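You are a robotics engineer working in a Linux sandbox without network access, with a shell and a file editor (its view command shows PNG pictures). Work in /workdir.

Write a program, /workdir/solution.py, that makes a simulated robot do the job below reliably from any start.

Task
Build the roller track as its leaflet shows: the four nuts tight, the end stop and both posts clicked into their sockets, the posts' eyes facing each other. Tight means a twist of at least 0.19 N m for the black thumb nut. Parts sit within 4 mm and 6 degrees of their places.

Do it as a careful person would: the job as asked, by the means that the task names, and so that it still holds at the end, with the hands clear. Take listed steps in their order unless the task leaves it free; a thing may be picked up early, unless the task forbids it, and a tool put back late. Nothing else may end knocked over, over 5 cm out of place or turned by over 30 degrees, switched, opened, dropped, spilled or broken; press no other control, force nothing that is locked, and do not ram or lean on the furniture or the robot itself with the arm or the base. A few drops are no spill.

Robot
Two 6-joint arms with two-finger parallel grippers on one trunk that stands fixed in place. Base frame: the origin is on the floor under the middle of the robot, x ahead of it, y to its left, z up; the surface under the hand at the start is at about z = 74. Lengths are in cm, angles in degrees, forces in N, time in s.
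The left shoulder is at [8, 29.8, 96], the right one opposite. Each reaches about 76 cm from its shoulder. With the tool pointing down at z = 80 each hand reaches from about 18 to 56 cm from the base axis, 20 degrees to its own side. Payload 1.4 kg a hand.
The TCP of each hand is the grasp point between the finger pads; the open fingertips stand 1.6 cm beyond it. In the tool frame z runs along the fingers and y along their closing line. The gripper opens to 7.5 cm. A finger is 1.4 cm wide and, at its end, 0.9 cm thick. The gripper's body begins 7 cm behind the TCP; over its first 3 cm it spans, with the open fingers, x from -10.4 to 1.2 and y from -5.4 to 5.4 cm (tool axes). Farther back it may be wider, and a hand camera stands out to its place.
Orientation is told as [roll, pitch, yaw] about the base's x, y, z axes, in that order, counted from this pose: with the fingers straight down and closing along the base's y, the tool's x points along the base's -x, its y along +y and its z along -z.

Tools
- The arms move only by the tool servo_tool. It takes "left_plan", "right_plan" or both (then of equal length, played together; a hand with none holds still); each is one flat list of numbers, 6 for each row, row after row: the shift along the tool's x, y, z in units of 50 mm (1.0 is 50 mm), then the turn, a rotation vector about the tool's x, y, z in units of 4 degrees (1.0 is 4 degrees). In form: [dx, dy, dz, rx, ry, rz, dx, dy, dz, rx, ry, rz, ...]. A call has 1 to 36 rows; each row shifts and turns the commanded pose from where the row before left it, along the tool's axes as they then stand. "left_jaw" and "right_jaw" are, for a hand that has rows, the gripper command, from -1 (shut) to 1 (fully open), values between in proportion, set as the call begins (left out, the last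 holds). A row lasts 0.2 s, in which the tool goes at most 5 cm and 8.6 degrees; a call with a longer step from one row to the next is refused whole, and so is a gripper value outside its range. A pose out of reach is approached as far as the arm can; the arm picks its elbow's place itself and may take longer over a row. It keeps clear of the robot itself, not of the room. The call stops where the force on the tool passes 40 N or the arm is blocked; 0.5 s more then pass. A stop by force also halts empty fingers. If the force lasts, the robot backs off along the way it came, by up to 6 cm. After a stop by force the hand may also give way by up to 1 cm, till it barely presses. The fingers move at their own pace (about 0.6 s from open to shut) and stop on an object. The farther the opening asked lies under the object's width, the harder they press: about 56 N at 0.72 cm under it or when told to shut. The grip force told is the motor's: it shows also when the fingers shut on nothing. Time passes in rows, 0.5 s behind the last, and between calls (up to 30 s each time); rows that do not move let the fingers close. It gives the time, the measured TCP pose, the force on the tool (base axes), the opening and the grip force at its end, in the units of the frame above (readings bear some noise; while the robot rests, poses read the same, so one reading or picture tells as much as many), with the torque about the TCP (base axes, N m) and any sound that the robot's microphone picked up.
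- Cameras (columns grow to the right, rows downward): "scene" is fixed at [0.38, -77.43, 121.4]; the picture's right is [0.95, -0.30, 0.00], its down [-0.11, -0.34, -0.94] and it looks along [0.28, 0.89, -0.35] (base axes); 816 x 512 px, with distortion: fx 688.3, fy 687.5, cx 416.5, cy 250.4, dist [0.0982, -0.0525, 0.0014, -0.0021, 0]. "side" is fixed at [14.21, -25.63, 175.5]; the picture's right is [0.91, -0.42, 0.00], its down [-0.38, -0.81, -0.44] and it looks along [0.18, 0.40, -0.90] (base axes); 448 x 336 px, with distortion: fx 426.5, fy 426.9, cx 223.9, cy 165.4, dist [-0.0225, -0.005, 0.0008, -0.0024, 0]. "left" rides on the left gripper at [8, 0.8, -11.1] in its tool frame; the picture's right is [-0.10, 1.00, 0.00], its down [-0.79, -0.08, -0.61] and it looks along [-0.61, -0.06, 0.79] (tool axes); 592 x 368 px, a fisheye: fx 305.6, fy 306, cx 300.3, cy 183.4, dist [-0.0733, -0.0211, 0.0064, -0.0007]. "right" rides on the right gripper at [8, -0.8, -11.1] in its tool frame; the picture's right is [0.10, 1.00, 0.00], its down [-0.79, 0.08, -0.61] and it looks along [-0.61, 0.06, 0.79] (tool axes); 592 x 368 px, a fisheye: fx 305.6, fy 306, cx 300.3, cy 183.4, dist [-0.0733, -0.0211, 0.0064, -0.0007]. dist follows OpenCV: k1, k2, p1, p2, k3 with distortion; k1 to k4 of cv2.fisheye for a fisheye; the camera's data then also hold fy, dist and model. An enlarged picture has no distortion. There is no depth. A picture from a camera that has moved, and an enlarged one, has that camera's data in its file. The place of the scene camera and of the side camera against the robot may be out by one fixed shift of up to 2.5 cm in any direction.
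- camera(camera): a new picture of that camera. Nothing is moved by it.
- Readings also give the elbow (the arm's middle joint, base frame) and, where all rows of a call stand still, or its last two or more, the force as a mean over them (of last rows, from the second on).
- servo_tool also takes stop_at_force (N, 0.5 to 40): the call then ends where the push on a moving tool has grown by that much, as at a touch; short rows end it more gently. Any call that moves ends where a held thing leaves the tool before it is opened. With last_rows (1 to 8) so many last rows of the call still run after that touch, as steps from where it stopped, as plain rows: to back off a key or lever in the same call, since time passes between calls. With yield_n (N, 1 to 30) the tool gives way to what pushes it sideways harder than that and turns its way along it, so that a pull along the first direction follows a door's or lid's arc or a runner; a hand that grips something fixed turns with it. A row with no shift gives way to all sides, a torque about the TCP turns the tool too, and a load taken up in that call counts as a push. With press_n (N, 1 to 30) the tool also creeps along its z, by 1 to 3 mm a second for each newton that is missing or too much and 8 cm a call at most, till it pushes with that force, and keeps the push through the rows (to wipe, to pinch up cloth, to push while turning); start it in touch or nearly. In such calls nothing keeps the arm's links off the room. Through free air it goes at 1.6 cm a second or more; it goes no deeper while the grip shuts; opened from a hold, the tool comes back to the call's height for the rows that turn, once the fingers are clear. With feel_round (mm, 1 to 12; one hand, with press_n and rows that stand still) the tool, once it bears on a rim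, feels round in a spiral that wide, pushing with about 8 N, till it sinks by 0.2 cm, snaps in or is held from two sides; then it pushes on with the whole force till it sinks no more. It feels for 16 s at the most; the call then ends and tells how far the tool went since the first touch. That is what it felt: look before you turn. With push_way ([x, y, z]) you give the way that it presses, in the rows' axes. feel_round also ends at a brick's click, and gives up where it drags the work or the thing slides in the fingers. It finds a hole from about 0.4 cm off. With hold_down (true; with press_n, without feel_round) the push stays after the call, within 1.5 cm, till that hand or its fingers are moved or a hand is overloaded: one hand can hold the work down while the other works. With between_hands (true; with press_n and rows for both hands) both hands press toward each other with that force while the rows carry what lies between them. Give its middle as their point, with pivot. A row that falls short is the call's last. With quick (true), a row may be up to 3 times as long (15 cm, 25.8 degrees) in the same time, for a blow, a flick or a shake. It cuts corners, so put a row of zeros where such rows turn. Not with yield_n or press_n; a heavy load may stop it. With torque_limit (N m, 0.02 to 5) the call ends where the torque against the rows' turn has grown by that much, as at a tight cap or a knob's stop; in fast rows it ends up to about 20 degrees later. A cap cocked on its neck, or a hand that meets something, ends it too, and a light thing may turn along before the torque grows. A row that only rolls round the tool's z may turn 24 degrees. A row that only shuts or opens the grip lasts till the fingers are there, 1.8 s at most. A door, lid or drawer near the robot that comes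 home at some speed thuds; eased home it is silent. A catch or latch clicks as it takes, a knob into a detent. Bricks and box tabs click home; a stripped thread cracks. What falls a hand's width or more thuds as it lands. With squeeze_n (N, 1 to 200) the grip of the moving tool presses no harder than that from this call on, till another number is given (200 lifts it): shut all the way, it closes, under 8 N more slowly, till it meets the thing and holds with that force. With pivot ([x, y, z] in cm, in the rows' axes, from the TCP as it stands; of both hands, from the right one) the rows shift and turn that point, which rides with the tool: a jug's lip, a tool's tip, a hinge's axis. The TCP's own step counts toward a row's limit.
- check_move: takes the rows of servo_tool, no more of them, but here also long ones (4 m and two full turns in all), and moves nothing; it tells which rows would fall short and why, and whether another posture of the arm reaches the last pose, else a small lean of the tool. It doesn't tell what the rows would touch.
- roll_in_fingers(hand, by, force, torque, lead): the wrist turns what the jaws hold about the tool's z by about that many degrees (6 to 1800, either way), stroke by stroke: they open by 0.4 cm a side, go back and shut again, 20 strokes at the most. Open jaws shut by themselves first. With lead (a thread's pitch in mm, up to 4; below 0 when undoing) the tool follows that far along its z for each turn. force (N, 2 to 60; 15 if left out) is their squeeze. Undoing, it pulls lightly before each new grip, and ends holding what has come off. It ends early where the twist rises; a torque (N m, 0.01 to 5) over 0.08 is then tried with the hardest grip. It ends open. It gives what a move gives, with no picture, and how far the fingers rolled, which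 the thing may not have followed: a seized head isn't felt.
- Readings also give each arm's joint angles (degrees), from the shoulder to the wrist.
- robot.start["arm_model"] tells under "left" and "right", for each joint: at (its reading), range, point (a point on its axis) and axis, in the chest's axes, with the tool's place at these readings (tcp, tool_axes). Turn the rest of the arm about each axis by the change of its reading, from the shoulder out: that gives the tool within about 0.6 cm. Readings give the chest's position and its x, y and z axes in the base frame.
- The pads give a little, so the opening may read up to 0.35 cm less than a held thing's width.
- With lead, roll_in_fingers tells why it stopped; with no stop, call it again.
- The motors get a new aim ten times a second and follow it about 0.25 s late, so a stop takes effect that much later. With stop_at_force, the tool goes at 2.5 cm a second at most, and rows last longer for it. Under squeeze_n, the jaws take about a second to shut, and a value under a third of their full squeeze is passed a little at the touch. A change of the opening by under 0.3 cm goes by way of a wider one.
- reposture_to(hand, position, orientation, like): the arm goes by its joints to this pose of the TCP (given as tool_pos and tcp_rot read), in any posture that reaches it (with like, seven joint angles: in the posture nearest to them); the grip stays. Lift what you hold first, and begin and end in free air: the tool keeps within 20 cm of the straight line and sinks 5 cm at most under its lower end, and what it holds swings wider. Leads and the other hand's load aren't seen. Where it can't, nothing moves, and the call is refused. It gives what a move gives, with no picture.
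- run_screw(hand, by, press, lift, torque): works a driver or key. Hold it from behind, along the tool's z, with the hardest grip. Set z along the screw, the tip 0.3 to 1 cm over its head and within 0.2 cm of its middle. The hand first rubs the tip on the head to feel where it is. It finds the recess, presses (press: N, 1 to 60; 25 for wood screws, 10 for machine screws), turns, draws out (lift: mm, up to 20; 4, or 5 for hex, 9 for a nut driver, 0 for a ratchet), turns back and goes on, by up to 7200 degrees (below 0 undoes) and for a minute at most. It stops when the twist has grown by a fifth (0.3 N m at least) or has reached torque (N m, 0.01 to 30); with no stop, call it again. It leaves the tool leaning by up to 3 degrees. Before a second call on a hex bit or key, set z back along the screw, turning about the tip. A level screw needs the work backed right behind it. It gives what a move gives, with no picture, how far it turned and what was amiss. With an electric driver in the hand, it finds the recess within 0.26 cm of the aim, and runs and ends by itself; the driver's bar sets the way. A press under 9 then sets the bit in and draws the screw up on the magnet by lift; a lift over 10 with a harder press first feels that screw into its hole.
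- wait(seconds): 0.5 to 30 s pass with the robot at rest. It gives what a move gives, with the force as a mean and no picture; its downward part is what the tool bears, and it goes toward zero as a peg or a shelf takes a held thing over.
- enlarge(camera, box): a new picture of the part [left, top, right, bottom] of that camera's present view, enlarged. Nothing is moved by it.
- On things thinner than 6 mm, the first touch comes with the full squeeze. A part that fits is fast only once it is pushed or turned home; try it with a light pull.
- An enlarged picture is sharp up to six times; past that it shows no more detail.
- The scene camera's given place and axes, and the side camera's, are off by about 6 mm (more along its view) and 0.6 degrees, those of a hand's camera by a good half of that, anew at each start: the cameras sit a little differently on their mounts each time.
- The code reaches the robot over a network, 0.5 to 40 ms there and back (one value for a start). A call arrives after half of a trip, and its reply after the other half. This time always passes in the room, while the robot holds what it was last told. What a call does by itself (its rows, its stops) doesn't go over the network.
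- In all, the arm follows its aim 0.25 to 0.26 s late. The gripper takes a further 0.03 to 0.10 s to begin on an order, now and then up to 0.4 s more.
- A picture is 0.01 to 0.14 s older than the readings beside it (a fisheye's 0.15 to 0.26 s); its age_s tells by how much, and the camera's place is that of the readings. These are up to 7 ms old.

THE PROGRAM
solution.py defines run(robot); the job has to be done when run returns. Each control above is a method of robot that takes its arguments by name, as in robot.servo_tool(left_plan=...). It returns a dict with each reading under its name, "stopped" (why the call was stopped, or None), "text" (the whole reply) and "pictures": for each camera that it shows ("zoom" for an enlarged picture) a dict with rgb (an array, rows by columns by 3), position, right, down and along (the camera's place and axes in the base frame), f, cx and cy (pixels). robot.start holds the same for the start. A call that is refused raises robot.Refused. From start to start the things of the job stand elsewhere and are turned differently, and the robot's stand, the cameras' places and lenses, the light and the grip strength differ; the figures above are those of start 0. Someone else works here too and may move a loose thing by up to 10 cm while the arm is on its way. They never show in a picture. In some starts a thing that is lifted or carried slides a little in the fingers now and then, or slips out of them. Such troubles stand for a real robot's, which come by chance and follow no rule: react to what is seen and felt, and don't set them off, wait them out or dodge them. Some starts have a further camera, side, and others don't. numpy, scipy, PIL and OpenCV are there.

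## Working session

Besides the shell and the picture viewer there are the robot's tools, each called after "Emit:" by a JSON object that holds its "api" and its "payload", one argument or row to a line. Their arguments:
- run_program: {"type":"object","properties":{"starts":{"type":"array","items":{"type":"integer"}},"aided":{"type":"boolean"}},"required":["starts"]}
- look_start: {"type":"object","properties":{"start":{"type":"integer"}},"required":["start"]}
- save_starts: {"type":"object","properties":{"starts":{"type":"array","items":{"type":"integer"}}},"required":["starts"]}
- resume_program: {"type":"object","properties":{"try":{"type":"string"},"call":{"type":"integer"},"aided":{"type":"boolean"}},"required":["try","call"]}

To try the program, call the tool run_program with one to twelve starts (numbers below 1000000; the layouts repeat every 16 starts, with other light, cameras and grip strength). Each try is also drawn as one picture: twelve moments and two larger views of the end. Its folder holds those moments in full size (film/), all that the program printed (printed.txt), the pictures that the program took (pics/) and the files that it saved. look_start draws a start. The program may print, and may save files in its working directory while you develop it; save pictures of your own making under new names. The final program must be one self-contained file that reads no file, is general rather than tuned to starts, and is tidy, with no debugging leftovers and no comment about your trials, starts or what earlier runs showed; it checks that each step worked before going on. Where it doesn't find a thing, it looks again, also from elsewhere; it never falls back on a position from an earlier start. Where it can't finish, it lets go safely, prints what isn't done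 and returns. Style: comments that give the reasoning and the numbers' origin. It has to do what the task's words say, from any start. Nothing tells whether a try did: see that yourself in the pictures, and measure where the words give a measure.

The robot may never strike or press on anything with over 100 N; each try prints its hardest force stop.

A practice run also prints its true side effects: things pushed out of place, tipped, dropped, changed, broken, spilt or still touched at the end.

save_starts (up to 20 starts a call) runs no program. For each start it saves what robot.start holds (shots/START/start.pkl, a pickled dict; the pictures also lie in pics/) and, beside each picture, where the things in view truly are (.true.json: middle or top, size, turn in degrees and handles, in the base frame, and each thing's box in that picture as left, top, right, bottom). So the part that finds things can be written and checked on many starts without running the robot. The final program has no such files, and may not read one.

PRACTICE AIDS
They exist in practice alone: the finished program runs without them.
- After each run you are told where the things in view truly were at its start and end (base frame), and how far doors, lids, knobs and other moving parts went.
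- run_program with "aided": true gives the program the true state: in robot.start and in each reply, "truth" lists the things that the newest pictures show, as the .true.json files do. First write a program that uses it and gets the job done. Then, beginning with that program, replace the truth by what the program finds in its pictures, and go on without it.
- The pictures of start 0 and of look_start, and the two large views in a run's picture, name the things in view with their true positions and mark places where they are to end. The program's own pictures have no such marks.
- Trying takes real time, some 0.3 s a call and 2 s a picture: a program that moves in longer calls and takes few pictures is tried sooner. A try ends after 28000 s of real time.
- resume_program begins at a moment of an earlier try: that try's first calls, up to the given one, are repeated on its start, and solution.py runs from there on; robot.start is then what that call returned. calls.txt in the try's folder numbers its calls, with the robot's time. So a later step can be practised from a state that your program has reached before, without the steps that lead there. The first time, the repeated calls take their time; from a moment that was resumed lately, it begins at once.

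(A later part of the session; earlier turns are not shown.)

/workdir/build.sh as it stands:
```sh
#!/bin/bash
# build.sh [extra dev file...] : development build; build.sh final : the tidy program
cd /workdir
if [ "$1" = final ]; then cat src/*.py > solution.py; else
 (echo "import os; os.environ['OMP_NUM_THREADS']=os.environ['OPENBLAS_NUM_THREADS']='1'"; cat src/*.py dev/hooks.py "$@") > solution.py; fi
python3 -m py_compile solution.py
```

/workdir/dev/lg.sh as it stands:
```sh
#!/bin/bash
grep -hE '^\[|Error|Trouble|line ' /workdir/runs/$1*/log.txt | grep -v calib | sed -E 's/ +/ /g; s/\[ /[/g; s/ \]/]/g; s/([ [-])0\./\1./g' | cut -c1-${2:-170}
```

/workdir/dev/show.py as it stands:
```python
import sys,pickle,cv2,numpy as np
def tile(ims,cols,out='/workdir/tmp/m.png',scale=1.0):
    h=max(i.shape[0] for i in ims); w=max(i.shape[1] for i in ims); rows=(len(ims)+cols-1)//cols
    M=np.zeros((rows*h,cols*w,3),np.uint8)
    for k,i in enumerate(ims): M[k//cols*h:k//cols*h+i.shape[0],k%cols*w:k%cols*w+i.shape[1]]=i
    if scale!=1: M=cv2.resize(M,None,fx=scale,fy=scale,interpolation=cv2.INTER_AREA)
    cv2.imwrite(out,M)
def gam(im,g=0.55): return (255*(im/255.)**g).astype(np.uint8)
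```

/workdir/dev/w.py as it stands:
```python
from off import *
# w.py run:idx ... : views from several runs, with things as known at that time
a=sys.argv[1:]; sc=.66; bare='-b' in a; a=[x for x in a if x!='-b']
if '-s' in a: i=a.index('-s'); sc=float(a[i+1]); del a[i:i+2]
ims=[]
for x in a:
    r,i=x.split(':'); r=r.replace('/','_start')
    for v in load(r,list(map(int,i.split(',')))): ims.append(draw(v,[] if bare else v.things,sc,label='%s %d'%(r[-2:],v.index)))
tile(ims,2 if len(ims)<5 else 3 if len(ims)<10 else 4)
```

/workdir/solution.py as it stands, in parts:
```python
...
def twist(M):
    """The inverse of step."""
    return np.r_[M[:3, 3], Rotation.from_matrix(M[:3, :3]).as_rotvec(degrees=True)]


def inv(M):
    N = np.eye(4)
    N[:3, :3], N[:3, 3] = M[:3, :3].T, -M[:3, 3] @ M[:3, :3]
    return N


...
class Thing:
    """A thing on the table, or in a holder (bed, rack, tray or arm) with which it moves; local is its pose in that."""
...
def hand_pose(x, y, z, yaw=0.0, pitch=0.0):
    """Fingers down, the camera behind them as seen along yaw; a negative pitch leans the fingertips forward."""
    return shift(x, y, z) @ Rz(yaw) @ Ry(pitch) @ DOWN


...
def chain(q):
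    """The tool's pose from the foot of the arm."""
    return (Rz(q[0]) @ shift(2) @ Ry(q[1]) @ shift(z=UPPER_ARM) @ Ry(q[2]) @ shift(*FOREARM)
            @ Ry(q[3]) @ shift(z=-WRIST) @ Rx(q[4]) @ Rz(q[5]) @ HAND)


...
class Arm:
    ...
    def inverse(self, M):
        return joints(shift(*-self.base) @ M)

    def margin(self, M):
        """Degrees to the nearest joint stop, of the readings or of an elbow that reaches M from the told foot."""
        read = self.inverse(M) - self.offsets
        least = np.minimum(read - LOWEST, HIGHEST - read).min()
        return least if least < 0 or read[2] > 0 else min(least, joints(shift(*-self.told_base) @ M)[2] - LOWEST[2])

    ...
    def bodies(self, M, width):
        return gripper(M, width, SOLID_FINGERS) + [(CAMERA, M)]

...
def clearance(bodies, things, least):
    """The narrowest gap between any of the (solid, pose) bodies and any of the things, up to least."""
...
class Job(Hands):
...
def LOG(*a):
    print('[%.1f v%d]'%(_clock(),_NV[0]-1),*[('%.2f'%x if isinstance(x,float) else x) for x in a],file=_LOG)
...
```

View /workdir/tmp/m.png

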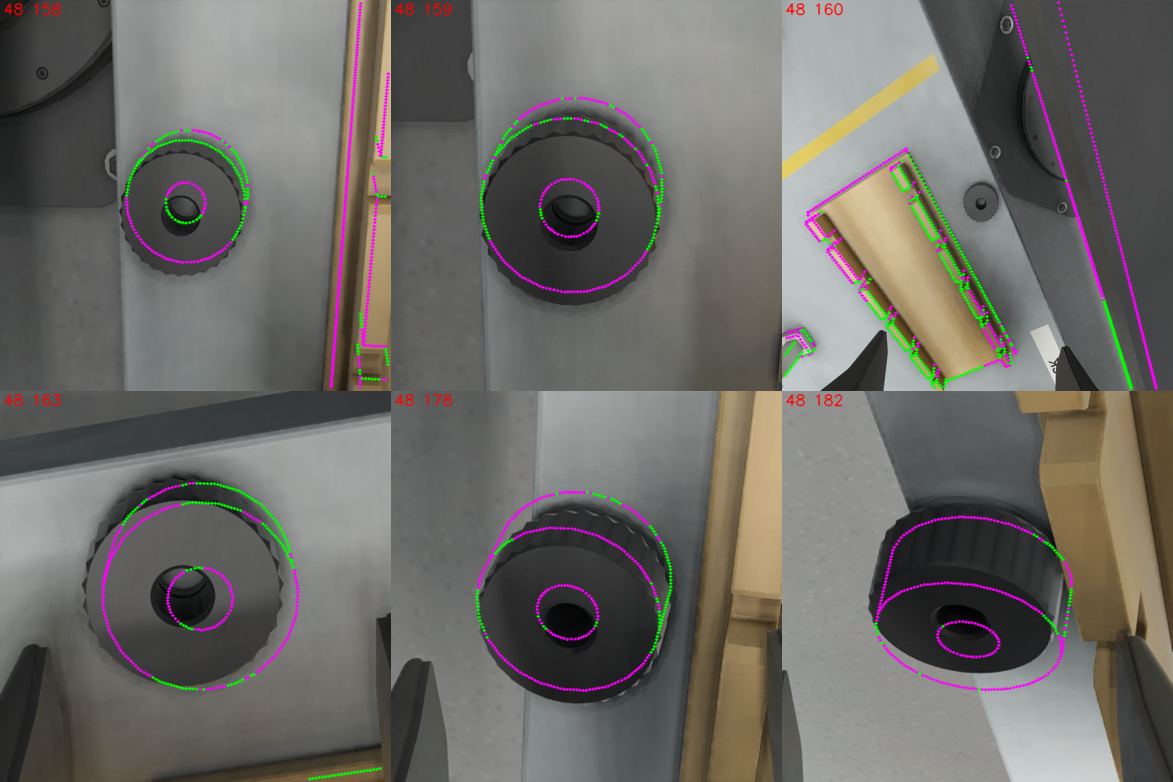

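```bash
cd /workdir; awk '$1>1394 && $1<1403 || $1>1445 && $1<1455' runs/028_start48/arm.txt | cut -c1-200; dev/lg.sh 028_start55 200 | grep -B12 -A22 -m1 TROUBLE;  dev/lg.sh 028_start55 200 | grep -E 'TROUBLE|SOUGHT|PLAN' | tail -12
```

```text
1395.2 1 0 -67.932 47.951 -25.739 -19.922 -5.327 -14.014 -68.105 48.245 -26.795 -19.034 -4.869 -13.642 -0.1 -0.4 1.2 0.0 0.0 -0.02 3.83
1397.0 1 0 -68.946 51.771 -12.722 -36.383 -5.237 -12.036 -68.58 48.848 -18.656 -27.72 -4.866 -13.165 0.2 0.2 0.8 0.01 -0.02 -0.04 3.83
1397.8 1 0 -69.092 52.449 -13.778 -35.905 -4.799 -11.874 -68.581 48.795 -18.557 -27.864 -4.889 -13.165 0.4 0.1 0.9 0.0 0.02 -0.03 3.83
1398.6 1 0 -69.083 52.449 -13.778 -35.905 -4.819 -11.874 -68.581 48.802 -18.546 -27.882 -4.889 -13.165 -0.1 1.4 1.2 0.03 -0.03 -0.06 3.83
1399.3 1 0 -69.083 52.449 -13.778 -35.905 -4.819 -11.874 -68.581 48.809 -18.536 -27.899 -4.889 -13.165 0.1 0.5 2.2 0.01 -0.01 -0.02 3.83
1400.0 1 0 -69.083 52.449 -13.778 -35.905 -4.819 -11.874 -68.596 48.883 -18.65 -27.763 -4.867 -13.149 -0.5 0.2 0.6 0.01 0.01 -0.02 3.83
1400.7 1 0 -69.225 53.477 -12.212 -38.508 -4.707 -11.751 -68.596 48.891 -18.639 -27.781 -4.867 -13.149 -0.7 0.5 0.1 0.01 -0.06 -0.05 3.83
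1401.5 1 0 -69.215 53.477 -12.212 -38.508 -4.819 -11.751 -68.596 48.898 -18.629 -27.799 -4.867 -13.149 0.1 1.0 0.2 0.02 -0.05 0.0 3.83
1402.2 1 0 -69.215 53.477 -12.212 -38.508 -4.819 -11.751 -68.581 48.871 -18.58 -27.828 -4.871 -13.064 -0.5 1.5 -0.3 0.01 -0.04 -0.06 3.83
1402.9 1 0 -68.581 49.133 -18.39 -28.408 -4.871 -13.064 -68.506 49.071 -18.564 -27.82 -4.92 -13.139 -0.4 2.9 0.8 0.03 -0.01 -0.04 0.0
1445.3 1 0 -58.612 47.494 -2.293 -42.813 -10.855 58.334 -58.427 47.257 -2.663 -41.934 -10.155 57.671 -0.1 1.1 0.7 0.03 -0.01 -0.03 3.83
1446.8 1 0 -59.194 48.039 -3.055 -42.423 -10.435 57.864 -59.034 47.713 -3.004 -41.965 -10.102 57.662 -1.3 2.0 0.7 -0.05 -0.01 -0.01 3.83
1448.1 1 0 -58.87 48.108 -3.326 -42.423 -10.435 57.864 -58.791 47.711 -3.216 -42.108 -10.092 57.672 -0.8 0.1 0.3 0.03 -0.03 -0.07 3.83
1449.6 1 0 -59.255 49.476 -1.525 -45.871 -11.446 59.068 -59.075 48.342 -2.896 -42.898 -10.216 57.836 3.4 -0.3 23.0 0.52 -0.77 -0.31 3.83
1450.9 1 0 -59.549 50.227 -0.307 -46.873 -11.026 58.598 -59.152 48.479 -1.617 -44.048 -10.282 57.875 7.0 -2.6 30.9 0.78 -0.98 -0.28 3.76
1452.2 1 0 -59.734 50.752 -0.521 -46.873 -11.026 58.598 -59.179 48.494 -1.511 -44.174 -10.283 57.903 8.2 -3.8 34.8 0.91 -1.19 -0.31 3.76
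1454.1 1 0 -59.734 50.752 -0.521 -46.873 -11.026 58.598 -59.495 48.92 -1.199 -42.349 -14.797 58.33 2.0 2.0 30.8 0.06 -0.94 -0.11 0.03
[267.9 v52] lowered [-.08 -.09 .06 -.07 -.08 .2] [.6 -.5 5.2] None
[273.1 v53] locate bed [-.04 -.16 .13 -.04 -.07 -.03] .66 1000
[273.1 v53] placed roller [-.05 .13 .1 -.48 -.02 -1.29] .73 150 .24
[273.1 v53] CHECK roller2 cpu 117
[273.1 v53] PLAN roller left 3.26 [26.47 -16.98 76.44] [-. -1. .7] tilt 0 5 0 
[292.5 v53] miss [.1 .07 .09 .05 .07 -.05]
[292.5 v54] locate tray [-.01 .49 .41 .5 .34 .09] .68 945
[292.5 v54] locate roller [.01 .02 . -. -. .01] .62 198
[296.4 v55] locate tray [-.14 .04 .01 .13 -.19 -.05] .67 822
[296.4 v55] locate roller [. -.01 . . -. -.05] .54 192
[301.9 v55] down [.01 -.16 -2.9 -.17 .1 -.05] [-.2 .9 .5]
[303.9 v55] shut .01 39.00 [-.01 -.14 -2.78 -.13 -.02 -.09]
[303.9 v55] TROUBLE the roller is not rightly between the fingers, which shut to .0 cm 
[307.1 v55] CHECK trouble cpu 131
[313.3 v55] miss [-.4 -.09 -.39 .21 .18 .44]
[317.1 v55] miss [.14 .17 .22 .02 -.01 -.18]
[320.5 v56] miss [.1 -.29 .27 -.1 .03 .09]
[320.5 v57] roller [(0.58, array([26.3, -16.4, 76.])), (0.35, array([26.4, -16.6, 76.9])), (0.29, array([26.4, -16.6, 76.9]))]
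[320.5 v57] SOUGHT roller [26.26 -16.36 76.] .00
[320.5 v57] PLAN roller left 4.25 [26.3 -6.32 76.7] [-. -1. .7] tilt 0 -10 0 
[339.2 v57] miss [-.04 .14 -.01 -.24 .46 .25]
[344.6 v57] miss [.03 -.11 .86 -.56 .2 -.15]
[344.6 v58] locate tray [.42 -.07 -.11 .12 -. .19] .69 1152
[344.6 v58] locate roller [.01 .03 . . -. -.12] .49 210
[348.7 v59] locate tray [-.28 .01 -.08 .05 -.11 -.08] .69 903
[348.7 v59] locate roller [.01 -.01 . . -. .07] .48 199
[353.6 v59] down [.1 .16 .09 -.46 .31 -.06] [.4 .1 1.4]
[355.7 v59] shut 1.81 55.00 [.15 .19 .13 -.62 .42 -.17]
[357.4 v60] grip [.06 .16 -.01 -.03 -.19 .] [.59 234.] or [.12 .16 -.12 -.1 .1 -.06] [.61 236.]
[366.0 v60] miss [-.28 .87 -1.26 .77 -.06 -.34]
[366.0 v61] locate bed [.14 .08 -.03 -.2 -.84 -.17] .65 845
[366.0 v62] watch [.11 -.13 .26 -.93 -.05 .09] .67 1385
[366.0 v62] grip [.19 .01 -.02 . -.18 -.13] [.52 192. .36 106.] or [.19 .01 -.02 . -.18 -.12] [.52 192. .38 107.]
[371.4 v62] off [.08 .03 .13 .07 .03 .12] [-1.2 -.8 -.5]
[371.4 v63] locate bed [.06 -.04 .05 -.24 -.19 -.07] .68 802
[320.5 v57] SOUGHT roller [26.26 -16.36 76.] .00
[320.5 v57] PLAN roller left 4.25 [26.3 -6.32 76.7] [-. -1. .7] tilt 0 -10 0 
[385.4 v69] PLAN roller left 3.76 [26.26 -9.79 76.58] [-. -1. .7] tilt 0 0 0 
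[442.9 v81] TROUBLE the roller cannot be brought to its seat from where it seems to be 
[487.7 v83] SOUGHT roller [26.48 -13. 76.] .01
[487.7 v83] TROUBLE the roller cannot be brought to its seat from where it seems to be 
[524.5 v85] SOUGHT roller [26.42 -13.06 75.99] .01
[524.5 v85] TROUBLE the roller cannot be brought to its seat from where it seems to be 
[561.4 v87] SOUGHT roller [26.37 -13. 75.99] .02
[561.4 v87] TROUBLE the roller cannot be brought to its seat from where it seems to be 
[598.2 v89] SOUGHT roller [26.41 -13.03 75.98] .01
[598.2 v89] TROUBLE the roller cannot be brought to its seat from where it seems to be 
```

```bash
cd /workdir; dev/lg.sh 028_start56 200 | grep -A52 -m1 'PLAN roller'; dev/lg.sh 028_start57 200 | sed -n '368,400p'
```

```text
[271.7 v46] PLAN roller left 3.76 [22.89 6.07 76.] [. 1. .7] tilt 12 0 0 
[285.1 v46] miss [.12 .25 -.16 .1 -. .03]
[285.1 v47] locate tray [-.34 -.09 .11 -.08 .8 .21] .67 954
[285.1 v47] locate roller [.01 . . -. -. .01] .61 215
[289.5 v48] locate tray [-.18 -.11 -.03 -.1 -.2 -.16] .65 821
[289.5 v48] locate roller [. . . -. -. -.07] .53 202
[295.4 v48] down [-.01 -.03 . .1 -.02 .01] [.8 -.1 -.9]
[297.3 v48] shut 1.85 55.20 [-.01 -.02 .02 .26 -.18 .03]
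[298.8 v49] grip [-. -.02 -.03 .03 -.16 -.2] [.45 228.] or [.01 -.02 -.04 .06 -.37 -.23] [.45 229.]
[304.2 v49] miss [-.58 -.21 -.35 .96 .29 .39]
[304.2 v50] locate bed [-.16 .05 -.09 .1 .05 -.21] .77 664
[304.2 v51] watch [-.05 -.07 -.07 . .27 .05] .70 1398
[304.2 v51] grip [-.09 .02 .06 .01 -1.11 -.17] [.48 199. .34 89.] or [-.09 .02 .06 .02 -1.15 -.21] [.48 198. .34 90.]
[308.9 v51] off [.12 -.12 .29 .07 -.12 .33] [-1.2 .2 -.6]
[310.2 v51] off [.13 .14 . .08 .14 .09] [-1.5 -.5 -1.2]
[311.6 v51] off [-.02 -.06 -.07 -.03 -.06 .06] [.6 -1.5 .2]
[311.6 v52] locate bed [.01 -.03 .05 -.16 .04 .04] .78 595
[311.6 v53] watch [-.01 -.04 . -. -.06 -.14] .71 1308
[311.6 v53] grip [.04 -.01 -.04 .01 .04 -.12] [.46 204. .28 86.] or [.04 -.01 -.04 .01 .04 -.11] [.47 206. .28 86.]
[311.6 v53] off [-. -.07 -.07 -.02 -.07 .04] [.6 -1.5 .2]
[315.0 v53] landed [-. .1 1.33 -.02 .11 1.69] [-2.3 -.8 -.4]
[315.0 v54] locate bed [.04 -.03 -.02 -.13 .01 -.02] .79 579
[315.0 v55] watch [-.01 .03 .04 -.03 -.02 -.12] .71 1285
[315.0 v55] grip [.04 -.03 .02 .06 -.13 -.2] [.47 200. .31 83.] or [.04 -.03 .02 .06 -.11 -.18] [.47 201. .32 84.]
[315.0 v55] peck 0 0 [-.03 .06 1.36 -.03 .07 1.68] [-2.3 -.8 -.4] 
[318.7 v56] locate bed [. .05 -.06 -.01 -.04 .05] .79 610
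[318.7 v57] watch [-. .07 -.1 -.03 -.06 .05] .71 1295
[318.7 v57] grip [-.04 -.03 .01 .09 .2 -.32] [.49 151. .23 63.] or [-.05 -.03 .01 .08 .21 -.3] [.48 152. .22 64.]
[318.7 v57] lowered [-.05 -.15 .54 -.04 -.15 .7] [-.4 .2 4.8] stopped in row 5 (left hand): the force on the tool changed by as much as was asked; the commanded pose now lies on the row's line, as far
[322.2 v57] off [.06 .14 -. .06 .14 .02] [.1 .9 -2.1]
[323.5 v57] off [.05 -.06 .01 .05 -.06 .05] [2. .1 -1.3]
[323.5 v58] locate bed [-.01 .01 .11 .14 .01 -.1] .78 597
[323.5 v59] watch [.04 -.12 .09 .03 .12 .08] .71 1315
[323.5 v59] grip [-. .01 -.04 . -.03 -.12] [.48 204. .26 86.] or [. .01 -.05 . . -.12] [.47 203. .25 86.]
[323.5 v59] off [.04 -.04 -.06 .02 -.04 -.] [2. .1 -1.3]
[326.7 v59] landed [.04 .01 1.44 .02 .02 1.74] [-.7 -.1 .2]
[326.7 v60] locate bed [.02 -.04 -.05 -.11 .06 -.05] .79 575
[326.7 v61] watch [-.04 .05 .02 .01 .02 -.13] .71 1288
[326.7 v61] grip [-.02 -.01 .02 .03 -.07 -.13] [.47 203. .3 84.] or [-.01 -.01 .02 .03 -.09 -.14] [.47 203. .31 84.]
[326.7 v61] peck 0 0 [.02 .05 1.47 .02 .05 1.74] [-.7 -.1 .2] 
[330.4 v62] locate bed [.01 .09 -. .08 -.09 -.] .80 611
[330.4 v63] watch [.06 .05 -.13 -.07 .03 .12] .71 1298
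[330.4 v63] grip [-.01 .01 -. .04 .01 -.22] [.5 143. .24 62.] or [-.01 .01 . .03 .02 -.21] [.5 143. .25 64.]
[330.4 v63] lowered [-.01 -.15 .53 .02 -.15 .59] [-1.1 .1 1.2] stopped in row 5 (left hand): the force on the tool changed by as much as was asked; the commanded pose now lies on the row's line, as fa
[334.3 v63] off [-.03 -.02 .11 -. -.02 .17] [.5 . -1.7]
[334.3 v64] locate bed [-.02 -.09 .06 .04 .04 .04] .78 601
[334.3 v65] watch [-.03 -.12 .17 .08 -.05 .02] .69 1342
[334.3 v65] grip [.05 -.01 -.01 .01 . -.09] [.47 204. .33 89.] or [.05 -.01 -. . -.02 -.07] [.47 206. .34 88.]
[334.3 v65] off [.02 .03 .06 .02 .03 .13] [.5 . -1.7]
[337.9 v65] landed [. -.05 1.39 . -.04 1.75] [-2.3 -.7 -.5]
[337.9 v66] locate bed [-.01 . -.04 -.1 . .04] .79 583
[337.9 v67] watch [-.01 .04 -.06 -.02 -.06 -.08] .70 1288
[337.9 v67] grip [-.03 -.02 . .04 -.13 -.16] [.47 204. .26 82.] or [-.03 -.02 -. .05 -.11 -.18] [.46 203. .27 81.]
[648.1 v137] PLAN nut right .27 [27.18 -8.27 74.7] [. . 1.95] tilt 0 0 0 
[653.4 v137] miss [.35 .08 .07 .34 -.16 -.03]
[653.4 v138] locate nut [.04 -.01 .38 -.88 -.14 -.] .80 204
[656.2 v139] locate nut [-.05 .14 -.19 -.03 .01 -.] .74 308
[660.5 v139] down [.03 .01 .01 -.14 .1 -.19] [.8 .5 -.6]
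[662.5 v139] shut 2.29 57.20 [. .04 -.01 -.13 .09 -.27]
[664.0 v140] grip [-.02 -.01 . -.06 -.03 -.01] [.78 288.] or [-.05 -. .06 -.11 -.55 -.01] [.79 289.]
[668.4 v140] miss [-.02 .59 -1.55 1.07 -.02 -.49]
[668.4 v141] locate bed [.08 -.09 -.05 -.35 -.08 .37] .54 934
[668.4 v142] watch [.05 -.02 .05 -.22 -.16 .91] .56 1325
[668.4 v142] grip [-.02 .03 .01 -.04 -.13 .01] [.67 126. .44 24.] or [-.03 .03 .03 -.02 -.21 .01] [.68 121. .45 24.]
[675.8 v142] off [-.23 .17 .34 -.23 .17 .37] [-2.8 -3.1 .5]
[677.1 v142] off [.25 -.22 -.09 .25 -.22 -.14] [-.7 1. -.7]
[678.5 v142] off [-.12 .08 .21 -.12 .08 .21] [-2.7 -2.4 .1]
[679.8 v142] off [.05 -.06 -.01 .06 -.06 -.03] [-1.5 -1.4 1.]
[679.8 v143] locate bed [.12 .06 -.08 -.05 -.38 -.15] .57 879
[679.8 v144] watch [-.1 .03 -.08 .38 .2 .39] .57 1105
[679.8 v144] grip [-.08 .02 .16 -.04 -.49 -.] [.63 115. .33 25.] or [-.08 .01 .16 -.04 -.67 -.] [.64 115. .4 29.]
[679.8 v144] off [-.12 -.08 -.17 -.12 -.09 -.16] [-1.5 -1.4 1.]
[684.0 v144] off [-.15 .06 .12 -.15 .06 .13] [-1.2 -.5 -1.1]
[685.3 v144] off [.19 -.08 -.31 .2 -.07 -.33] [2. 1.1 -.5]
[686.6 v144] off [-.14 .1 .03 -.14 .1 .05] [2.2 1.5 .5]
[689.3 v144] landed [-.17 .13 .7 -.17 .14 .68] [-2. -1.9 1.3]
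[689.3 v145] locate bed [-.01 -.02 -.06 -.1 -.07 -.04] .56 857
[689.3 v146] watch [-.31 .01 .45 1.27 .13 .79] .56 945
[689.3 v146] grip [.02 .02 -.04 -.03 -.05 -.] [.65 111. .19 29.] or [.02 .02 -.03 -.04 -.2 -.] [.66 111. .16 29.]
[689.3 v146] peck 0 0 [-.13 .14 .79 -.13 .14 .78] [-2. -1.9 1.3] 
[693.2 v146] deeper [.25 .26] [1.6 2.4 10.5]
[697.5 v146] stroke right 24 .00
[702.7 v146] miss [-.3 -.22 .21 .02 -.14 .45]
[702.7 v147] locate bed [-.06 -.07 .01 -.06 .56 -.06] .61 827
[712.0 v147] TROUBLE the nut is not on its stud 
[715.3 v147] CHECK trouble cpu 277
```

```bash
cd /workdir; cat > dev/e18.py <<'EOF'
def run(robot):
    try:
        job=Job(robot); first=True
        for arm in job.arms[:1]:
            for y in (-17,-6,5,17,30):
              for yaw in (0,-60,-90,90,-150,150):
                for x in (20,22,24,26,28):
                    poses=[hand_pose(x+8,y,95,yaw),hand_pose(x,y,95,yaw)]+[hand_pose(x,y,z,yaw) for z in np.arange(90,75.9,-1)]
                    if min(arm.margin(M) for M in poses)<0: continue
                    at=arm.told; rows=[]
                    for M in poses:
                        N=chain(arm.inverse(M)); rows.append(twist(inv(at)@N)/(5,5,5,4,4,4)); at=N
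                    r=robot.check_move(left_plan=np.ravel(rows).tolist())
                    if first: LOG(r.keys(), {k:v for k,v in r.items() if k not in('pictures',)}); first=False
                    LOG(y,yaw,x,'gap %.1f'%min(clearance(arm.bodies(poses[-1],7.5),[Thing('stand',np.eye(4))],5),5),r['text'].replace('\n',' | ')[:400])
    except Exception: LOG(_tb.format_exc())
EOF
cp solution.py tmp/solution_028.py; ./build.sh dev/e18.py
```

```text
(no output)
```

Emit:
{"api": "run_program", "payload": {
  "starts": [48]
}}

```text
start 48: the program ran to its end; ended at 2 s after 69 calls; force stops 0; side effects: none; picture: runs/029_start48/film.png
truly, at the start (base frame, cm): track bed middle [31.3, 27.6, 77.9], turned -95.0 degrees; notched side plate middle [50.4, 30.6, 77.1], turned -111.0 degrees; guide rail middle [50.0, -5.5, 74.6], turned -90.0 degrees; notched side plate middle [55.3, 28.8, 77.1], turned -111.0 degrees; guide rail middle [57.3, 5.8, 74.6], turned -96.0 degrees; track roller middle [29.3, 6.4, 76.0], turned -90.0 degrees; track roller middle [29.3, 2.8, 76.0], turned -90.0 degrees; track roller middle [29.3, -0.8, 76.0], turned -90.0 degrees; track roller middle [29.3, -4.4, 76.0], turned -90.0 degrees; track roller middle [29.3, -8.0, 76.0], turned -90.0 degrees; black thumb nut middle [39.8, 8.9, 74.7], turned 82.0 degrees; black thumb nut middle [39.9, -10.7, 74.7], turned -100.0 degrees; black thumb nut middle [21.8, -5.5, 74.7], turned -131.0 degrees; black thumb nut middle [42.1, -16.2, 74.7], turned -91.0 degrees; light sender middle [45.4, 6.0, 78.2], turned 102.0 degrees; reflector post middle [43.0, -2.4, 78.2], turned -102.0 degrees
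truly, at the end (base frame, cm): track bed middle [31.3, 27.6, 77.9], turned -95.0 degrees; notched side plate middle [50.4, 30.6, 77.1], turned -111.0 degrees; guide rail middle [50.0, -5.5, 74.6], turned -90.0 degrees; notched side plate middle [55.3, 28.8, 77.1], turned -111.0 degrees; guide rail middle [57.3, 5.8, 74.6], turned -96.0 degrees; track roller middle [29.3, 6.4, 76.0], turned -90.0 degrees; track roller middle [29.3, 2.8, 76.0], turned -90.0 degrees; track roller middle [29.3, -0.8, 76.0], turned -90.0 degrees; track roller middle [29.3, -4.4, 76.0], turned -90.0 degrees; track roller middle [29.3, -8.0, 76.0], turned -90.0 degrees; black thumb nut middle [39.8, 8.9, 74.7], turned 82.0 degrees; black thumb nut middle [39.9, -10.7, 74.7], turned -100.0 degrees; black thumb nut middle [21.8, -5.5, 74.7], turned -131.0 degrees; black thumb nut middle [42.1, -16.2, 74.7], turned -91.0 degrees; light sender middle [45.4, 6.0, 78.2], turned 102.0 degrees; reflector post middle [43.0, -2.4, 78.2], turned -102.0 degrees
```

```bash
cd /workdir; sed -E 's/^\[[^]]*\] //' runs/029_start48/log.txt | cut -c1-330 | awk 'NR<4 || !/every row|all rows/' | head -60
```

```text
dict_keys(['stopped', 'text', 'every row is in reach', 'pictures']) {'stopped': None, 'text': 'every row is in reach', 'every row is in reach': ''}
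-6 0 20 gap -1.8 every row is in reach
-6 0 22 gap -1.8 every row is in reach
-6 -90 20 gap -2.7 left hand would fall short: row 6, 7, 8, 9, 10, 11, 12, 13, 14, 15, 16, 17 (row 6: the arm would meet the robot's body; short by 0.5 cm and 0.0 degrees; no clear posture reaches the last pose from here)
-6 -150 20 gap -3.5 left hand would fall short: row 7, 8, 9, 10, 11, 12, 13, 14, 15, 16, 17 (row 7: the arm would meet the robot's body; short by 0.4 cm and 0.0 degrees; no clear posture reaches the last pose from here)
-6 -150 22 gap -1.5 left hand would fall short: row 9, 10, 11, 12, 13, 14, 15, 16, 17 (row 9: the arm would meet the robot's body; short by 0.6 cm and 0.0 degrees; no clear posture reaches the last pose from here)
-6 -150 24 gap -4.5 left hand would fall short: row 11, 12, 13, 14, 15, 16, 17 (row 11: the arm would meet the robot's body; short by 0.6 cm and 0.0 degrees; no clear posture reaches the last pose from here)
-6 -150 26 gap -2.6 left hand would fall short: row 11, 12, 13, 14, 15, 16, 17 (row 11: the arm would meet the robot's body; short by 0.6 cm and 0.0 degrees; no clear posture reaches the last pose from here; it does with the tool turned by [-15.0, 26.0, 0.0] degrees about the base axes)
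5 -60 20 gap -2.5 left hand would fall short: row 6, 7, 8, 9, 10, 11, 12, 13, 14, 15, 16, 17 (row 6: the arm would meet the robot's body; short by 0.7 cm and 0.0 degrees; no clear posture reaches the last pose from here)
5 -60 22 gap -0.5 left hand would fall short: row 11, 12, 13, 14, 15, 16, 17 (row 11: the arm would meet the robot's body; short by 0.5 cm and 0.0 degrees; no clear posture reaches the last pose from here; it does with the tool turned by [-7.0, 13.0, 0.0] degrees about the base axes)
5 -90 20 gap -2.7 left hand would fall short: row 6, 7, 8, 9, 10, 11, 12, 13, 14, 15, 16, 17 (row 6: the arm would meet the robot's body; short by 0.5 cm and 0.0 degrees; no clear posture reaches the last pose from here)
5 -90 22 gap -0.7 left hand would fall short: row 11, 12, 13, 14, 15, 16, 17 (row 11: the arm would meet the robot's body; short by 0.6 cm and 0.0 degrees; no clear posture reaches the last pose from here; it does with the tool turned by [0.0, 15.0, 0.0] degrees about the base axes)
5 -150 20 gap -3.5 left hand would fall short: row 7, 8, 9, 10, 11, 12, 13, 14, 15, 16, 17 (row 7: the arm would meet the robot's body; short by 0.4 cm and 0.0 degrees; no clear posture reaches the last pose from here)
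5 -150 22 gap -1.5 left hand would fall short: row 9, 10, 11, 12, 13, 14, 15, 16, 17 (row 9: the arm would meet the robot's body; short by 0.6 cm and 0.0 degrees; no clear posture reaches the last pose from here)
5 -150 24 gap -4.5 left hand would fall short: row 11, 12, 13, 14, 15, 16, 17 (row 11: the arm would meet the robot's body; short by 0.6 cm and 0.0 degrees; no clear posture reaches the last pose from here)
5 -150 26 gap -2.6 left hand would fall short: row 11, 12, 13, 14, 15, 16, 17 (row 11: the arm would meet the robot's body; short by 0.6 cm and 0.0 degrees; no clear posture reaches the last pose from here; it does with the tool turned by [-15.0, 26.0, 0.0] degrees about the base axes)
17 -60 20 gap -2.5 left hand would fall short: row 6, 7, 8, 9, 10, 11, 12, 13, 14, 15, 16, 17 (row 6: the arm would meet the robot's body; short by 0.6 cm and 0.0 degrees; no clear posture reaches the last pose from here)
17 -60 22 gap -0.5 left hand would fall short: row 11, 12, 13, 14, 15, 16, 17 (row 11: the arm would meet the robot's body; short by 0.5 cm and 0.0 degrees; no clear posture reaches the last pose from here; it does with the tool turned by [-7.0, 13.0, 0.0] degrees about the base axes)
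17 -90 20 gap -2.7 left hand would fall short: row 6, 7, 8, 9, 10, 11, 12, 13, 14, 15, 16, 17 (row 6: the arm would meet the robot's body; short by 0.5 cm and 0.0 degrees; no clear posture reaches the last pose from here)
17 -90 22 gap -0.7 left hand would fall short: row 11, 12, 13, 14, 15, 16, 17 (row 11: the arm would meet the robot's body; short by 0.6 cm and 0.0 degrees; no clear posture reaches the last pose from here; it does with the tool turned by [0.0, 15.0, 0.0] degrees about the base axes)
17 -150 20 gap -3.5 left hand would fall short: row 7, 8, 9, 10, 11, 12, 13, 14, 15, 16, 17 (row 7: the arm would meet the robot's body; short by 0.4 cm and 0.0 degrees; no clear posture reaches the last pose from here)
17 -150 22 gap -1.5 left hand would fall short: row 9, 10, 11, 12, 13, 14, 15, 16, 17 (row 9: the arm would meet the robot's body; short by 0.6 cm and 0.0 degrees; no clear posture reaches the last pose from here)
17 -150 24 gap -4.5 left hand would fall short: row 11, 12, 13, 14, 15, 16, 17 (row 11: the arm would meet the robot's body; short by 0.6 cm and 0.0 degrees; no clear posture reaches the last pose from here)
17 -150 26 gap -2.6 left hand would fall short: row 11, 12, 13, 14, 15, 16, 17 (row 11: the arm would meet the robot's body; short by 0.6 cm and 0.0 degrees; no clear posture reaches the last pose from here; it does with the tool turned by [8.0, 29.0, 0.0] degrees about the base axes)
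30 0 20 gap -1.8 left hand would fall short: row 3, 4, 5, 6, 7, 8, 9, 10, 11, 12, 13, 14, 15, 16, 17 (row 3: the arm would meet the robot's body; short by 1.5 cm and 0.0 degrees; no clear posture reaches the last pose from here; it does with the tool turned by [-11.0, 11.0, 0.0] degrees about the base axes)
30 0 22 gap -1.8 left hand would fall short: row 5, 6, 7, 8, 9, 10, 11, 12, 13, 14, 15, 16, 17 (row 5: the arm would meet the robot's body; short by 0.5 cm and 0.0 degrees; another posture of the arm reaches the last pose)
30 -60 20 gap -2.5 left hand would fall short: row 6, 7, 8, 9, 10, 11, 12, 13, 14, 15, 16, 17 (row 6: the arm would meet the robot's body; short by 0.6 cm and 0.0 degrees; no clear posture reaches the last pose from here)
30 -60 22 gap -0.5 left hand would fall short: row 11, 12, 13, 14, 15, 16, 17 (row 11: the arm would meet the robot's body; short by 0.5 cm and 0.0 degrees; no clear posture reaches the last pose from here; it does with the tool turned by [-7.0, 13.0, 0.0] degrees about the base axes)
30 -90 20 gap -2.7 left hand would fall short: row 6, 7, 8, 9, 10, 11, 12, 13, 14, 15, 16, 17 (row 6: the arm would meet the robot's body; short by 0.5 cm and 0.0 degrees; no clear posture reaches the last pose from here)
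30 -90 22 gap -0.7 left hand would fall short: row 11, 12, 13, 14, 15, 16, 17 (row 11: the arm would meet the robot's body; short by 0.6 cm and 0.0 degrees; no clear posture reaches the last pose from here; it does with the tool turned by [0.0, 15.0, 0.0] degrees about the base axes)
30 90 20 gap -2.7 left hand would fall short: row 6, 7, 8, 9, 10, 11, 12, 13, 14, 15, 16, 17 (row 6: the arm would meet the robot's body; short by 0.5 cm and 0.0 degrees; no clear posture reaches the last pose from here)
30 90 22 gap -0.7 left hand would fall short: row 11, 12, 13, 14, 15, 16, 17 (row 11: the arm would meet the robot's body; short by 0.6 cm and 0.0 degrees; no clear posture reaches the last pose from here; it does with the tool turned by [-11.0, 11.0, 0.0] degrees about the base axes)
```

```bash
cd /workdir/dev; cat p1.py pall.sh off.py prof.py; cat ../tmp/ed.py
```

```text
from off import *
def layout(L):
    f=[f for f in sorted(glob.glob('/workdir/runs/*/ck_*survey.pkl')) if int(f.split('/')[-2].split('start')[1])%16==L%16][-1]
    return job_from(f.split('/')[-2],'survey')
SKIPK=os.environ.get('SK','').split()
def pitch(g): return np.degrees(np.arctan2(g.hold[2,0],-g.hold[2,2]))
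def sim(job,show=None):
  o=''
  for kind in PARTS:
    if kind in SKIPK:
        for t,s in zip([t for t in job.things if t.kind==kind],SEATS[kind]): t.local,t.holder=s,job.bed
        continue
    o+=' '+kind[:3].upper()
    for seat in SEATS[kind]:
      relays=0; job.stuck=[]
      for i in range(8):
        ts=sorted([t for t in job.things if t.kind==kind and t.holder is not job.bed],key=lambda t:norm(t.middle-job.arms[0].base))
        t0=time.time()
        try: p=job.next_move(ts,seat,relays)
        except Trouble: o+=' NONE'+str(ts[0].middle[:2].round()); show and show(job,None,kind); break
        show and show(job,p,kind)
        g=p.grasp; o+=' '+('' if p.thing.kind==kind and len(ts)<2 or p.seat is not None else p.thing.kind[:3]+':')+'%s%.1f'%(p.arm.side[0],p.cost)+('{%.0fs}'%(time.time()-t0) if time.time()-t0>12 else '')
        if not g: o+='RAKE(%.0f l%.0f a%.0f)'%(p.hook[0,3],tilt(p.hook),heading(inv(p.thing.pose)@p.goal)); p.thing.local=p.goal; continue
        H=g.hold; o+='(o%.0f p%.0f r%d s%d)'%(abs(H[0,3]),pitch(g),g.roll,g.swivel) if p.cost>3.6 or abs(g.roll)>8 else ''
        if p.seat is not None:
            p.thing.local,p.thing.holder=p.seat,job.bed
            if kind=='nut':
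                a,P=job.stroke(p.thing,p.arm); o+='/%s%d'%(a.side[0],len(P)) if len(P)<24 else ''
            break
        relays+=p.thing.kind==kind; p.thing.local,p.thing.holder=p.goal,None; o+='>[%.0f,%.0f]'%tuple(p.goal[:2,3])
  return o
if __name__=='__main__':
 for L in map(int,sys.argv[1:]):
  t0=time.time(); o=sim(layout(L)); print(L,'%.0fs'%(time.time()-t0),o,flush=True)
cd /workdir/dev; (python3 p1.py 32 33 34 35 36 37 38 39 > ../tmp/a.txt 2>&1 &  python3 p1.py 40 41 42 43 44 45 46 47 > ../tmp/b.txt 2>&1; wait); cat ../tmp/a.txt ../tmp/b.txt
import os; os.environ['OMP_NUM_THREADS']=os.environ['OPENBLAS_NUM_THREADS']='1'
import pickle,glob,time,sys,numpy as np,cv2
from show import tile,gam
OFFLINE=True
exec(compile(''.join(open(f).read() for f in sorted(glob.glob('/workdir/src/*.py'))),'src','exec'))
np.set_printoptions(suppress=True,precision=2,linewidth=200)
LOG=print
START=pickle.load(open('/workdir/shots/0/start.pkl','rb')); TRUTH=pickle.load(open('/workdir/tmp/truth.pkl','rb'))
class _R: start=START
def rundir(r): return glob.glob(f'/workdir/runs/{r}*')[0]
def load(r,idx=None,arms=None):
    d=rundir(r); fs=sorted(glob.glob(d+'/pics/*_zoom.png'),key=lambda f:int(os.path.basename(f).split('_')[0])); ms=sorted(int(os.path.basename(f)[:-4]) for f in glob.glob(d+'/views/*.pkl')); out=[]
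    for i,f in zip(ms,fs[-len(ms):] if len(fs)>len(ms) else fs):
        if idx is not None and i not in idx: continue
        m=pickle.load(open(f'{d}/views/{i}.pkl','rb'))
        a=Arm(_R,m['side']) if arms is None else arms.setdefault(m['side'],Arm(_R,m['side']))
        for k in('told_mount','mount','offsets','base','width'): setattr(a,k,m[k])
        a.lash=m.get('lash',np.zeros(6)); a.white=m.get('white'); a.told_base=m.get('told_base',m['base']); a.first=m.get('first',a.first); a.errors=m.get('errors',a.errors)
        v=View(a,{**m['pic'],'rgb':np.ascontiguousarray(cv2.imread(f)[:,:,::-1])}); v.meta=m; v.index=i
        v.things=[Thing(k,p) for k,p in m['things']]; out.append(v)
        for t,h in zip(v.things,m.get('holders',[])):
            if h is not None: t.put(t.pose,v.things[h])
        a.read=v.read; a.lash=np.zeros(6); a.fix=m.get('fix',np.eye(4))
        for M,w,h in m.get('other',[]):
            if h is not None:
                v.fix=a.fix; v.beside=gripper(M,w,SOLID_FINGERS)+[(CAMERA,M)]
                f=Fit([v.things[0]]+[t for t in v.things if t.holder is v.things[0]],[v],(1.5,1.5,1.5,.8,.8,.8),(1,.5,.2,.08),v.things); v.fix=inv(f.move)@v.fix
        if m.get('hi') is not None: a.held=v.things[m['hi']]; a.held.put(v.tool@m['held'][1],a)
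    return out
def draw(v,items=(),scale=1,g=0.8,label=None):
    im=cv2.resize(gam(v.rgb[:,:,::-1],g),None,fx=scale,fy=scale,interpolation=cv2.INTER_CUBIC if scale>1 else cv2.INTER_AREA)
    for t in items:
        m=Match(v,[t],0.05,items)
        if not len(m.P): continue
        w=m.hits(np.eye(4))
        for p,k in zip(m.px,w): cv2.circle(im,tuple(np.round(((p+.5)*scale-.5)*8).astype(int)),7,(0,255,0) if k>0.3 else (255,0,255),-1,cv2.LINE_AA,3)
    cv2.putText(im,label or str(v.index),(3,14),0,.5,(0,0,255),1,cv2.LINE_AA); return im
def job_from(run,name,cls=None):
    g=dict(globals()); g['OFFLINE']=True; exec(open('/workdir/dev/hooks.py').read(),g)
    return g['RESTORE'](cls or globals().get('Job',Hands),None,sorted(glob.glob(rundir(run)+'/ck_*_%s.pkl'%name))[-1])
from off import *
import cProfile,pstats
LOG=lambda *a:None
V=load('028_start53',[260,261])
v=V[0]; print([x.meta['side'] for x in V], v.rgb.shape, len(v.things))
T=v.things; bed=T[0]; G=[bed]+[t for t in T if t.holder is bed]
def f():
    t=time.time(); a=Fit(G,[v],(.25,.25,.15,.17,.17,.6),(0.3,.15,.08),T); print('bed',time.time()-t,a.score,a.count,a.x)
    t=time.time(); a=Fit(G,[V[1]],(1.5,1.5,.4,.8,.8,.8),(0.5,.2,.08),T); print('watch',time.time()-t,a.score,a.count,a.x)
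    h=v.arm.held
    starts = [(x, 0, z, 0, pitch, 0) for x, z in ((0, 0), (0, 0.45), (0.4, 0.2), (-0.4, 0.2)) for pitch in (0, -2.5, 2.5)]
    t=time.time(); a=best_fit([h], V, (0.4, 0.04, 0.3, 0.3, 3, 0.3), starts, T, v.tool, 0.3); print('grip',time.time()-t,a.score,a.count,a.x)
f()
cProfile.run('f()','/tmp/p'); pstats.Stats('/tmp/p').sort_stats('tottime').print_stats(14)
def sub(f,a,b,n=1):
    f=f if '/' in f else __import__('glob').glob('/workdir/src/%s*'%f)[0]
    s=open(f).read(); assert s.count(a)>=1,(f,a); open(f,'w').write(s.replace(a,b,n))
def cut(f,a,b,new):
    "replaces from a up to (not including) b"
    f=f if '/' in f else __import__('glob').glob('/workdir/src/%s*'%f)[0]
    s=open(f).read(); i=s.index(a); j=s.index(b,i) if b else len(s); open(f,'w').write(s[:i]+new+s[j:])
```

```bash
cd /workdir; for s in 48 49 50 51 52 53 54 57 58 59; do grep -E 'PLAN|peck|deeper|stroke|TROUBLE' runs/028_start$s/log.txt | awk '$3=="PLAN"{k=$4} k=="nut" && $3!="PLAN"' | sed -E 's/ +/ /g; s/\[ /[/g; s/ \]/]/g; s/([ [-])0\./\1./g' | cut -d' ' -f3- | awk '{ if ($1=="peck") printf "%s %s %s F%s | ", $4,$5,$6,$12; else if ($1=="deeper") printf "DEEPER %s %s | ", $2,$6; else if ($1=="stroke") print "ok"; else print $0}' | sed "s/^/$s /" | cut -c1-260; done
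```

```text
48 [.01 -.03 .6 F6.1] | ok
48 [-.04 -.07 .63 F6.9] | DEEPER [.37 16.7] | ok
48 TROUBLE the nut is not rightly between the fingers, which shut to .0 cm 
48 TROUBLE the nut is not rightly between the fingers, which shut to .0 cm 
48 [-.06 -.11 .54 F4.5] | ok
48 TROUBLE the nut is not rightly between the fingers, which shut to .0 cm 
48 TROUBLE the nut is not rightly between the fingers, which shut to .0 cm thud
48 TROUBLE not found: nut thud
48 TROUBLE not found: nut thud
48 TROUBLE the nut does not show where it was thud
49 [.02 -.12 1.17 F11.7] | [-.15 .05 .73 F3.5] | ok
49 [.16 -.12 1.14 F13.9] | [.06 -.08 1.14 F14.6] | [-.2 -.04 .72 F4.7] | ok
49 [.08 .07 .7 F4.9] | ok
49 [.04 .04 .66 F2.8] | ok
50 [.08 -.02 .5 F1.1] | ok
50 [.07 -.02 .74 F8.3] | DEEPER [.27 18.3] | ok
50 [.14 .03 .67 F3.8] | ok
50 [.12 -.01 .82 F3.7] | DEEPER [.19 10.4] | ok
51 [.1 .01 .63 F3.9] | ok
51 [.14 -.02 .64 F.3] | ok
51 [-.01 .06 .67 F7.3] | DEEPER [.36 16.1] | ok
51 [-.06 -.04 .74 F6.6] | DEEPER [.26 14.9] | [-.09 -.03 .68 F1.8] | DEEPER [.36 10.5] | ok
52 [-.03 -. .6 F2.] | ok
52 [-.06 -.03 .62 F2.8] | ok
52 [-.02 -.06 .62 F2.4] | ok
52 TROUBLE the nut slipped out of the fingers 
52 TROUBLE the nut is not rightly between the fingers, which shut to 1.3 cm 
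52 TROUBLE the nut is not rightly between the fingers, which shut to 1.2 cm 
52 [.02 -.04 .47 F-.1] | ok
52 TROUBLE the nut does not get tight 
52 ok
52 TROUBLE the nut does not get tight 
53 [.11 -.14 .99 F6.4] | [-.08 .01 .6 F2.1] | ok
53 [-.06 .04 .68 F2.1] | ok
53 [-.1 .06 .72 F.9] | DEEPER [.41 4.2] | ok
53 [. .02 .61 F-.1] | ok
54 [-.03 .01 .91 F4.9] | DEEPER [.09 12.1] | [.01 .1 .88 F.6] | DEEPER [.2 4.3] | [-.12 -.04 .89 F5.] | DEEPER [.16 10.5] | [-.19 -.07 .93 F2.7] | [.21 .03 .55 F2.5] | ok
54 [.06 -.01 .62 F1.7] | ok
54 TROUBLE the nut slipped out of the fingers 
54 [-.02 -.11 .47 F-.6] | ok
54 TROUBLE the nut does not get tight 
54 ok
54 TROUBLE the nut does not get tight 
54 ok
54 TROUBLE the nut does not get tight 
54 ok
54 TROUBLE the nut does not get tight 
57 [-.13 .14 .79 F1.3] | DEEPER [.25 10.5] | ok
57 TROUBLE the nut is not on its stud 
57 TROUBLE not found: nut 
57 TROUBLE not found: nut 
57 [.08 -.04 .62 F1.5] | ok
57 [-. .04 .72 F.3] | DEEPER [.39 5.9] | ok
57 [.01 . .99 F2.] | [-.03 -.06 1.03 F3.8] | [-.08 .1 1.05 F-.2] | [.18 .04 1.02 F.3] | [-.26 .06 1.04 F4.5] | [.13 .23 1.06 F.] | [-.06 -.16 .86 F2.4] | DEEPER [.4 6.1] | ok
57 TROUBLE the nut does not show where it was 
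57 TROUBLE the nut cannot be brought to its seat from where it seems to be 
57 TROUBLE the nut cannot be brought to its seat from where it seems to be 
57 TROUBLE the nut cannot be brought to its seat from where it seems to be 
57 TROUBLE the nut cannot be brought to its seat from where it seems to be 
58 [-.13 -.03 .94 F4.3] | [.07 -.07 .55 F.2] | ok
58 [.07 .01 .63 F2.9] | ok
58 [-.03 .03 1.23 F16.3] | [.07 .02 1.25 F15.3] | [-.13 .12 1.26 F14.7] | [.41 . .88 F6.5] | DEEPER [.12 14.4] | [-.16 .06 1.27 F16.1] | [.12 .18 1.24 F16.1] | [-.03 -.12 1.25 F14.6] | [-.06 .02 1.29 F18.3] | [-.03 -.22 1.29 F12.3] | TROUBLE the nut does not g
58 [.01 -.13 1.05 F12.7] | [-.05 -.08 1.06 F10.1] | [-.05 .11 1.1 F12.7] | [-.09 .28 1.23 F-.9] | [-.12 -.02 1.09 F11.9] | [.28 .03 .7 F2.5] | ok
58 [-.08 . .8 F6.] | DEEPER [.22 14.5] | [-.06 .02 .8 F8.1] | DEEPER [.19 15.3] | [-.08 -.01 .79 F7.7] | DEEPER [.22 14.4] | [-.06 -.02 .71 F6.3] | DEEPER [.3 13.9] | ok
59 [-.14 .12 .92 F3.] | DEEPER [.37 2.5] | ok
59 [.07 .03 .68 F2.3] | ok
59 [.07 -.01 .58 F.9] | ok
59 [-.13 .08 1.14 F4.1] | [.22 -.02 1.01 F5.9] | [-.17 .02 1.14 F8.8] | [.35 -.04 .87 F.9] | DEEPER [.29 3.5] | ok
```

```bash
cd /workdir/dev; python3 w.py 028/57:143,144,145,146 -s 0.95
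```

```text
(no output)
```

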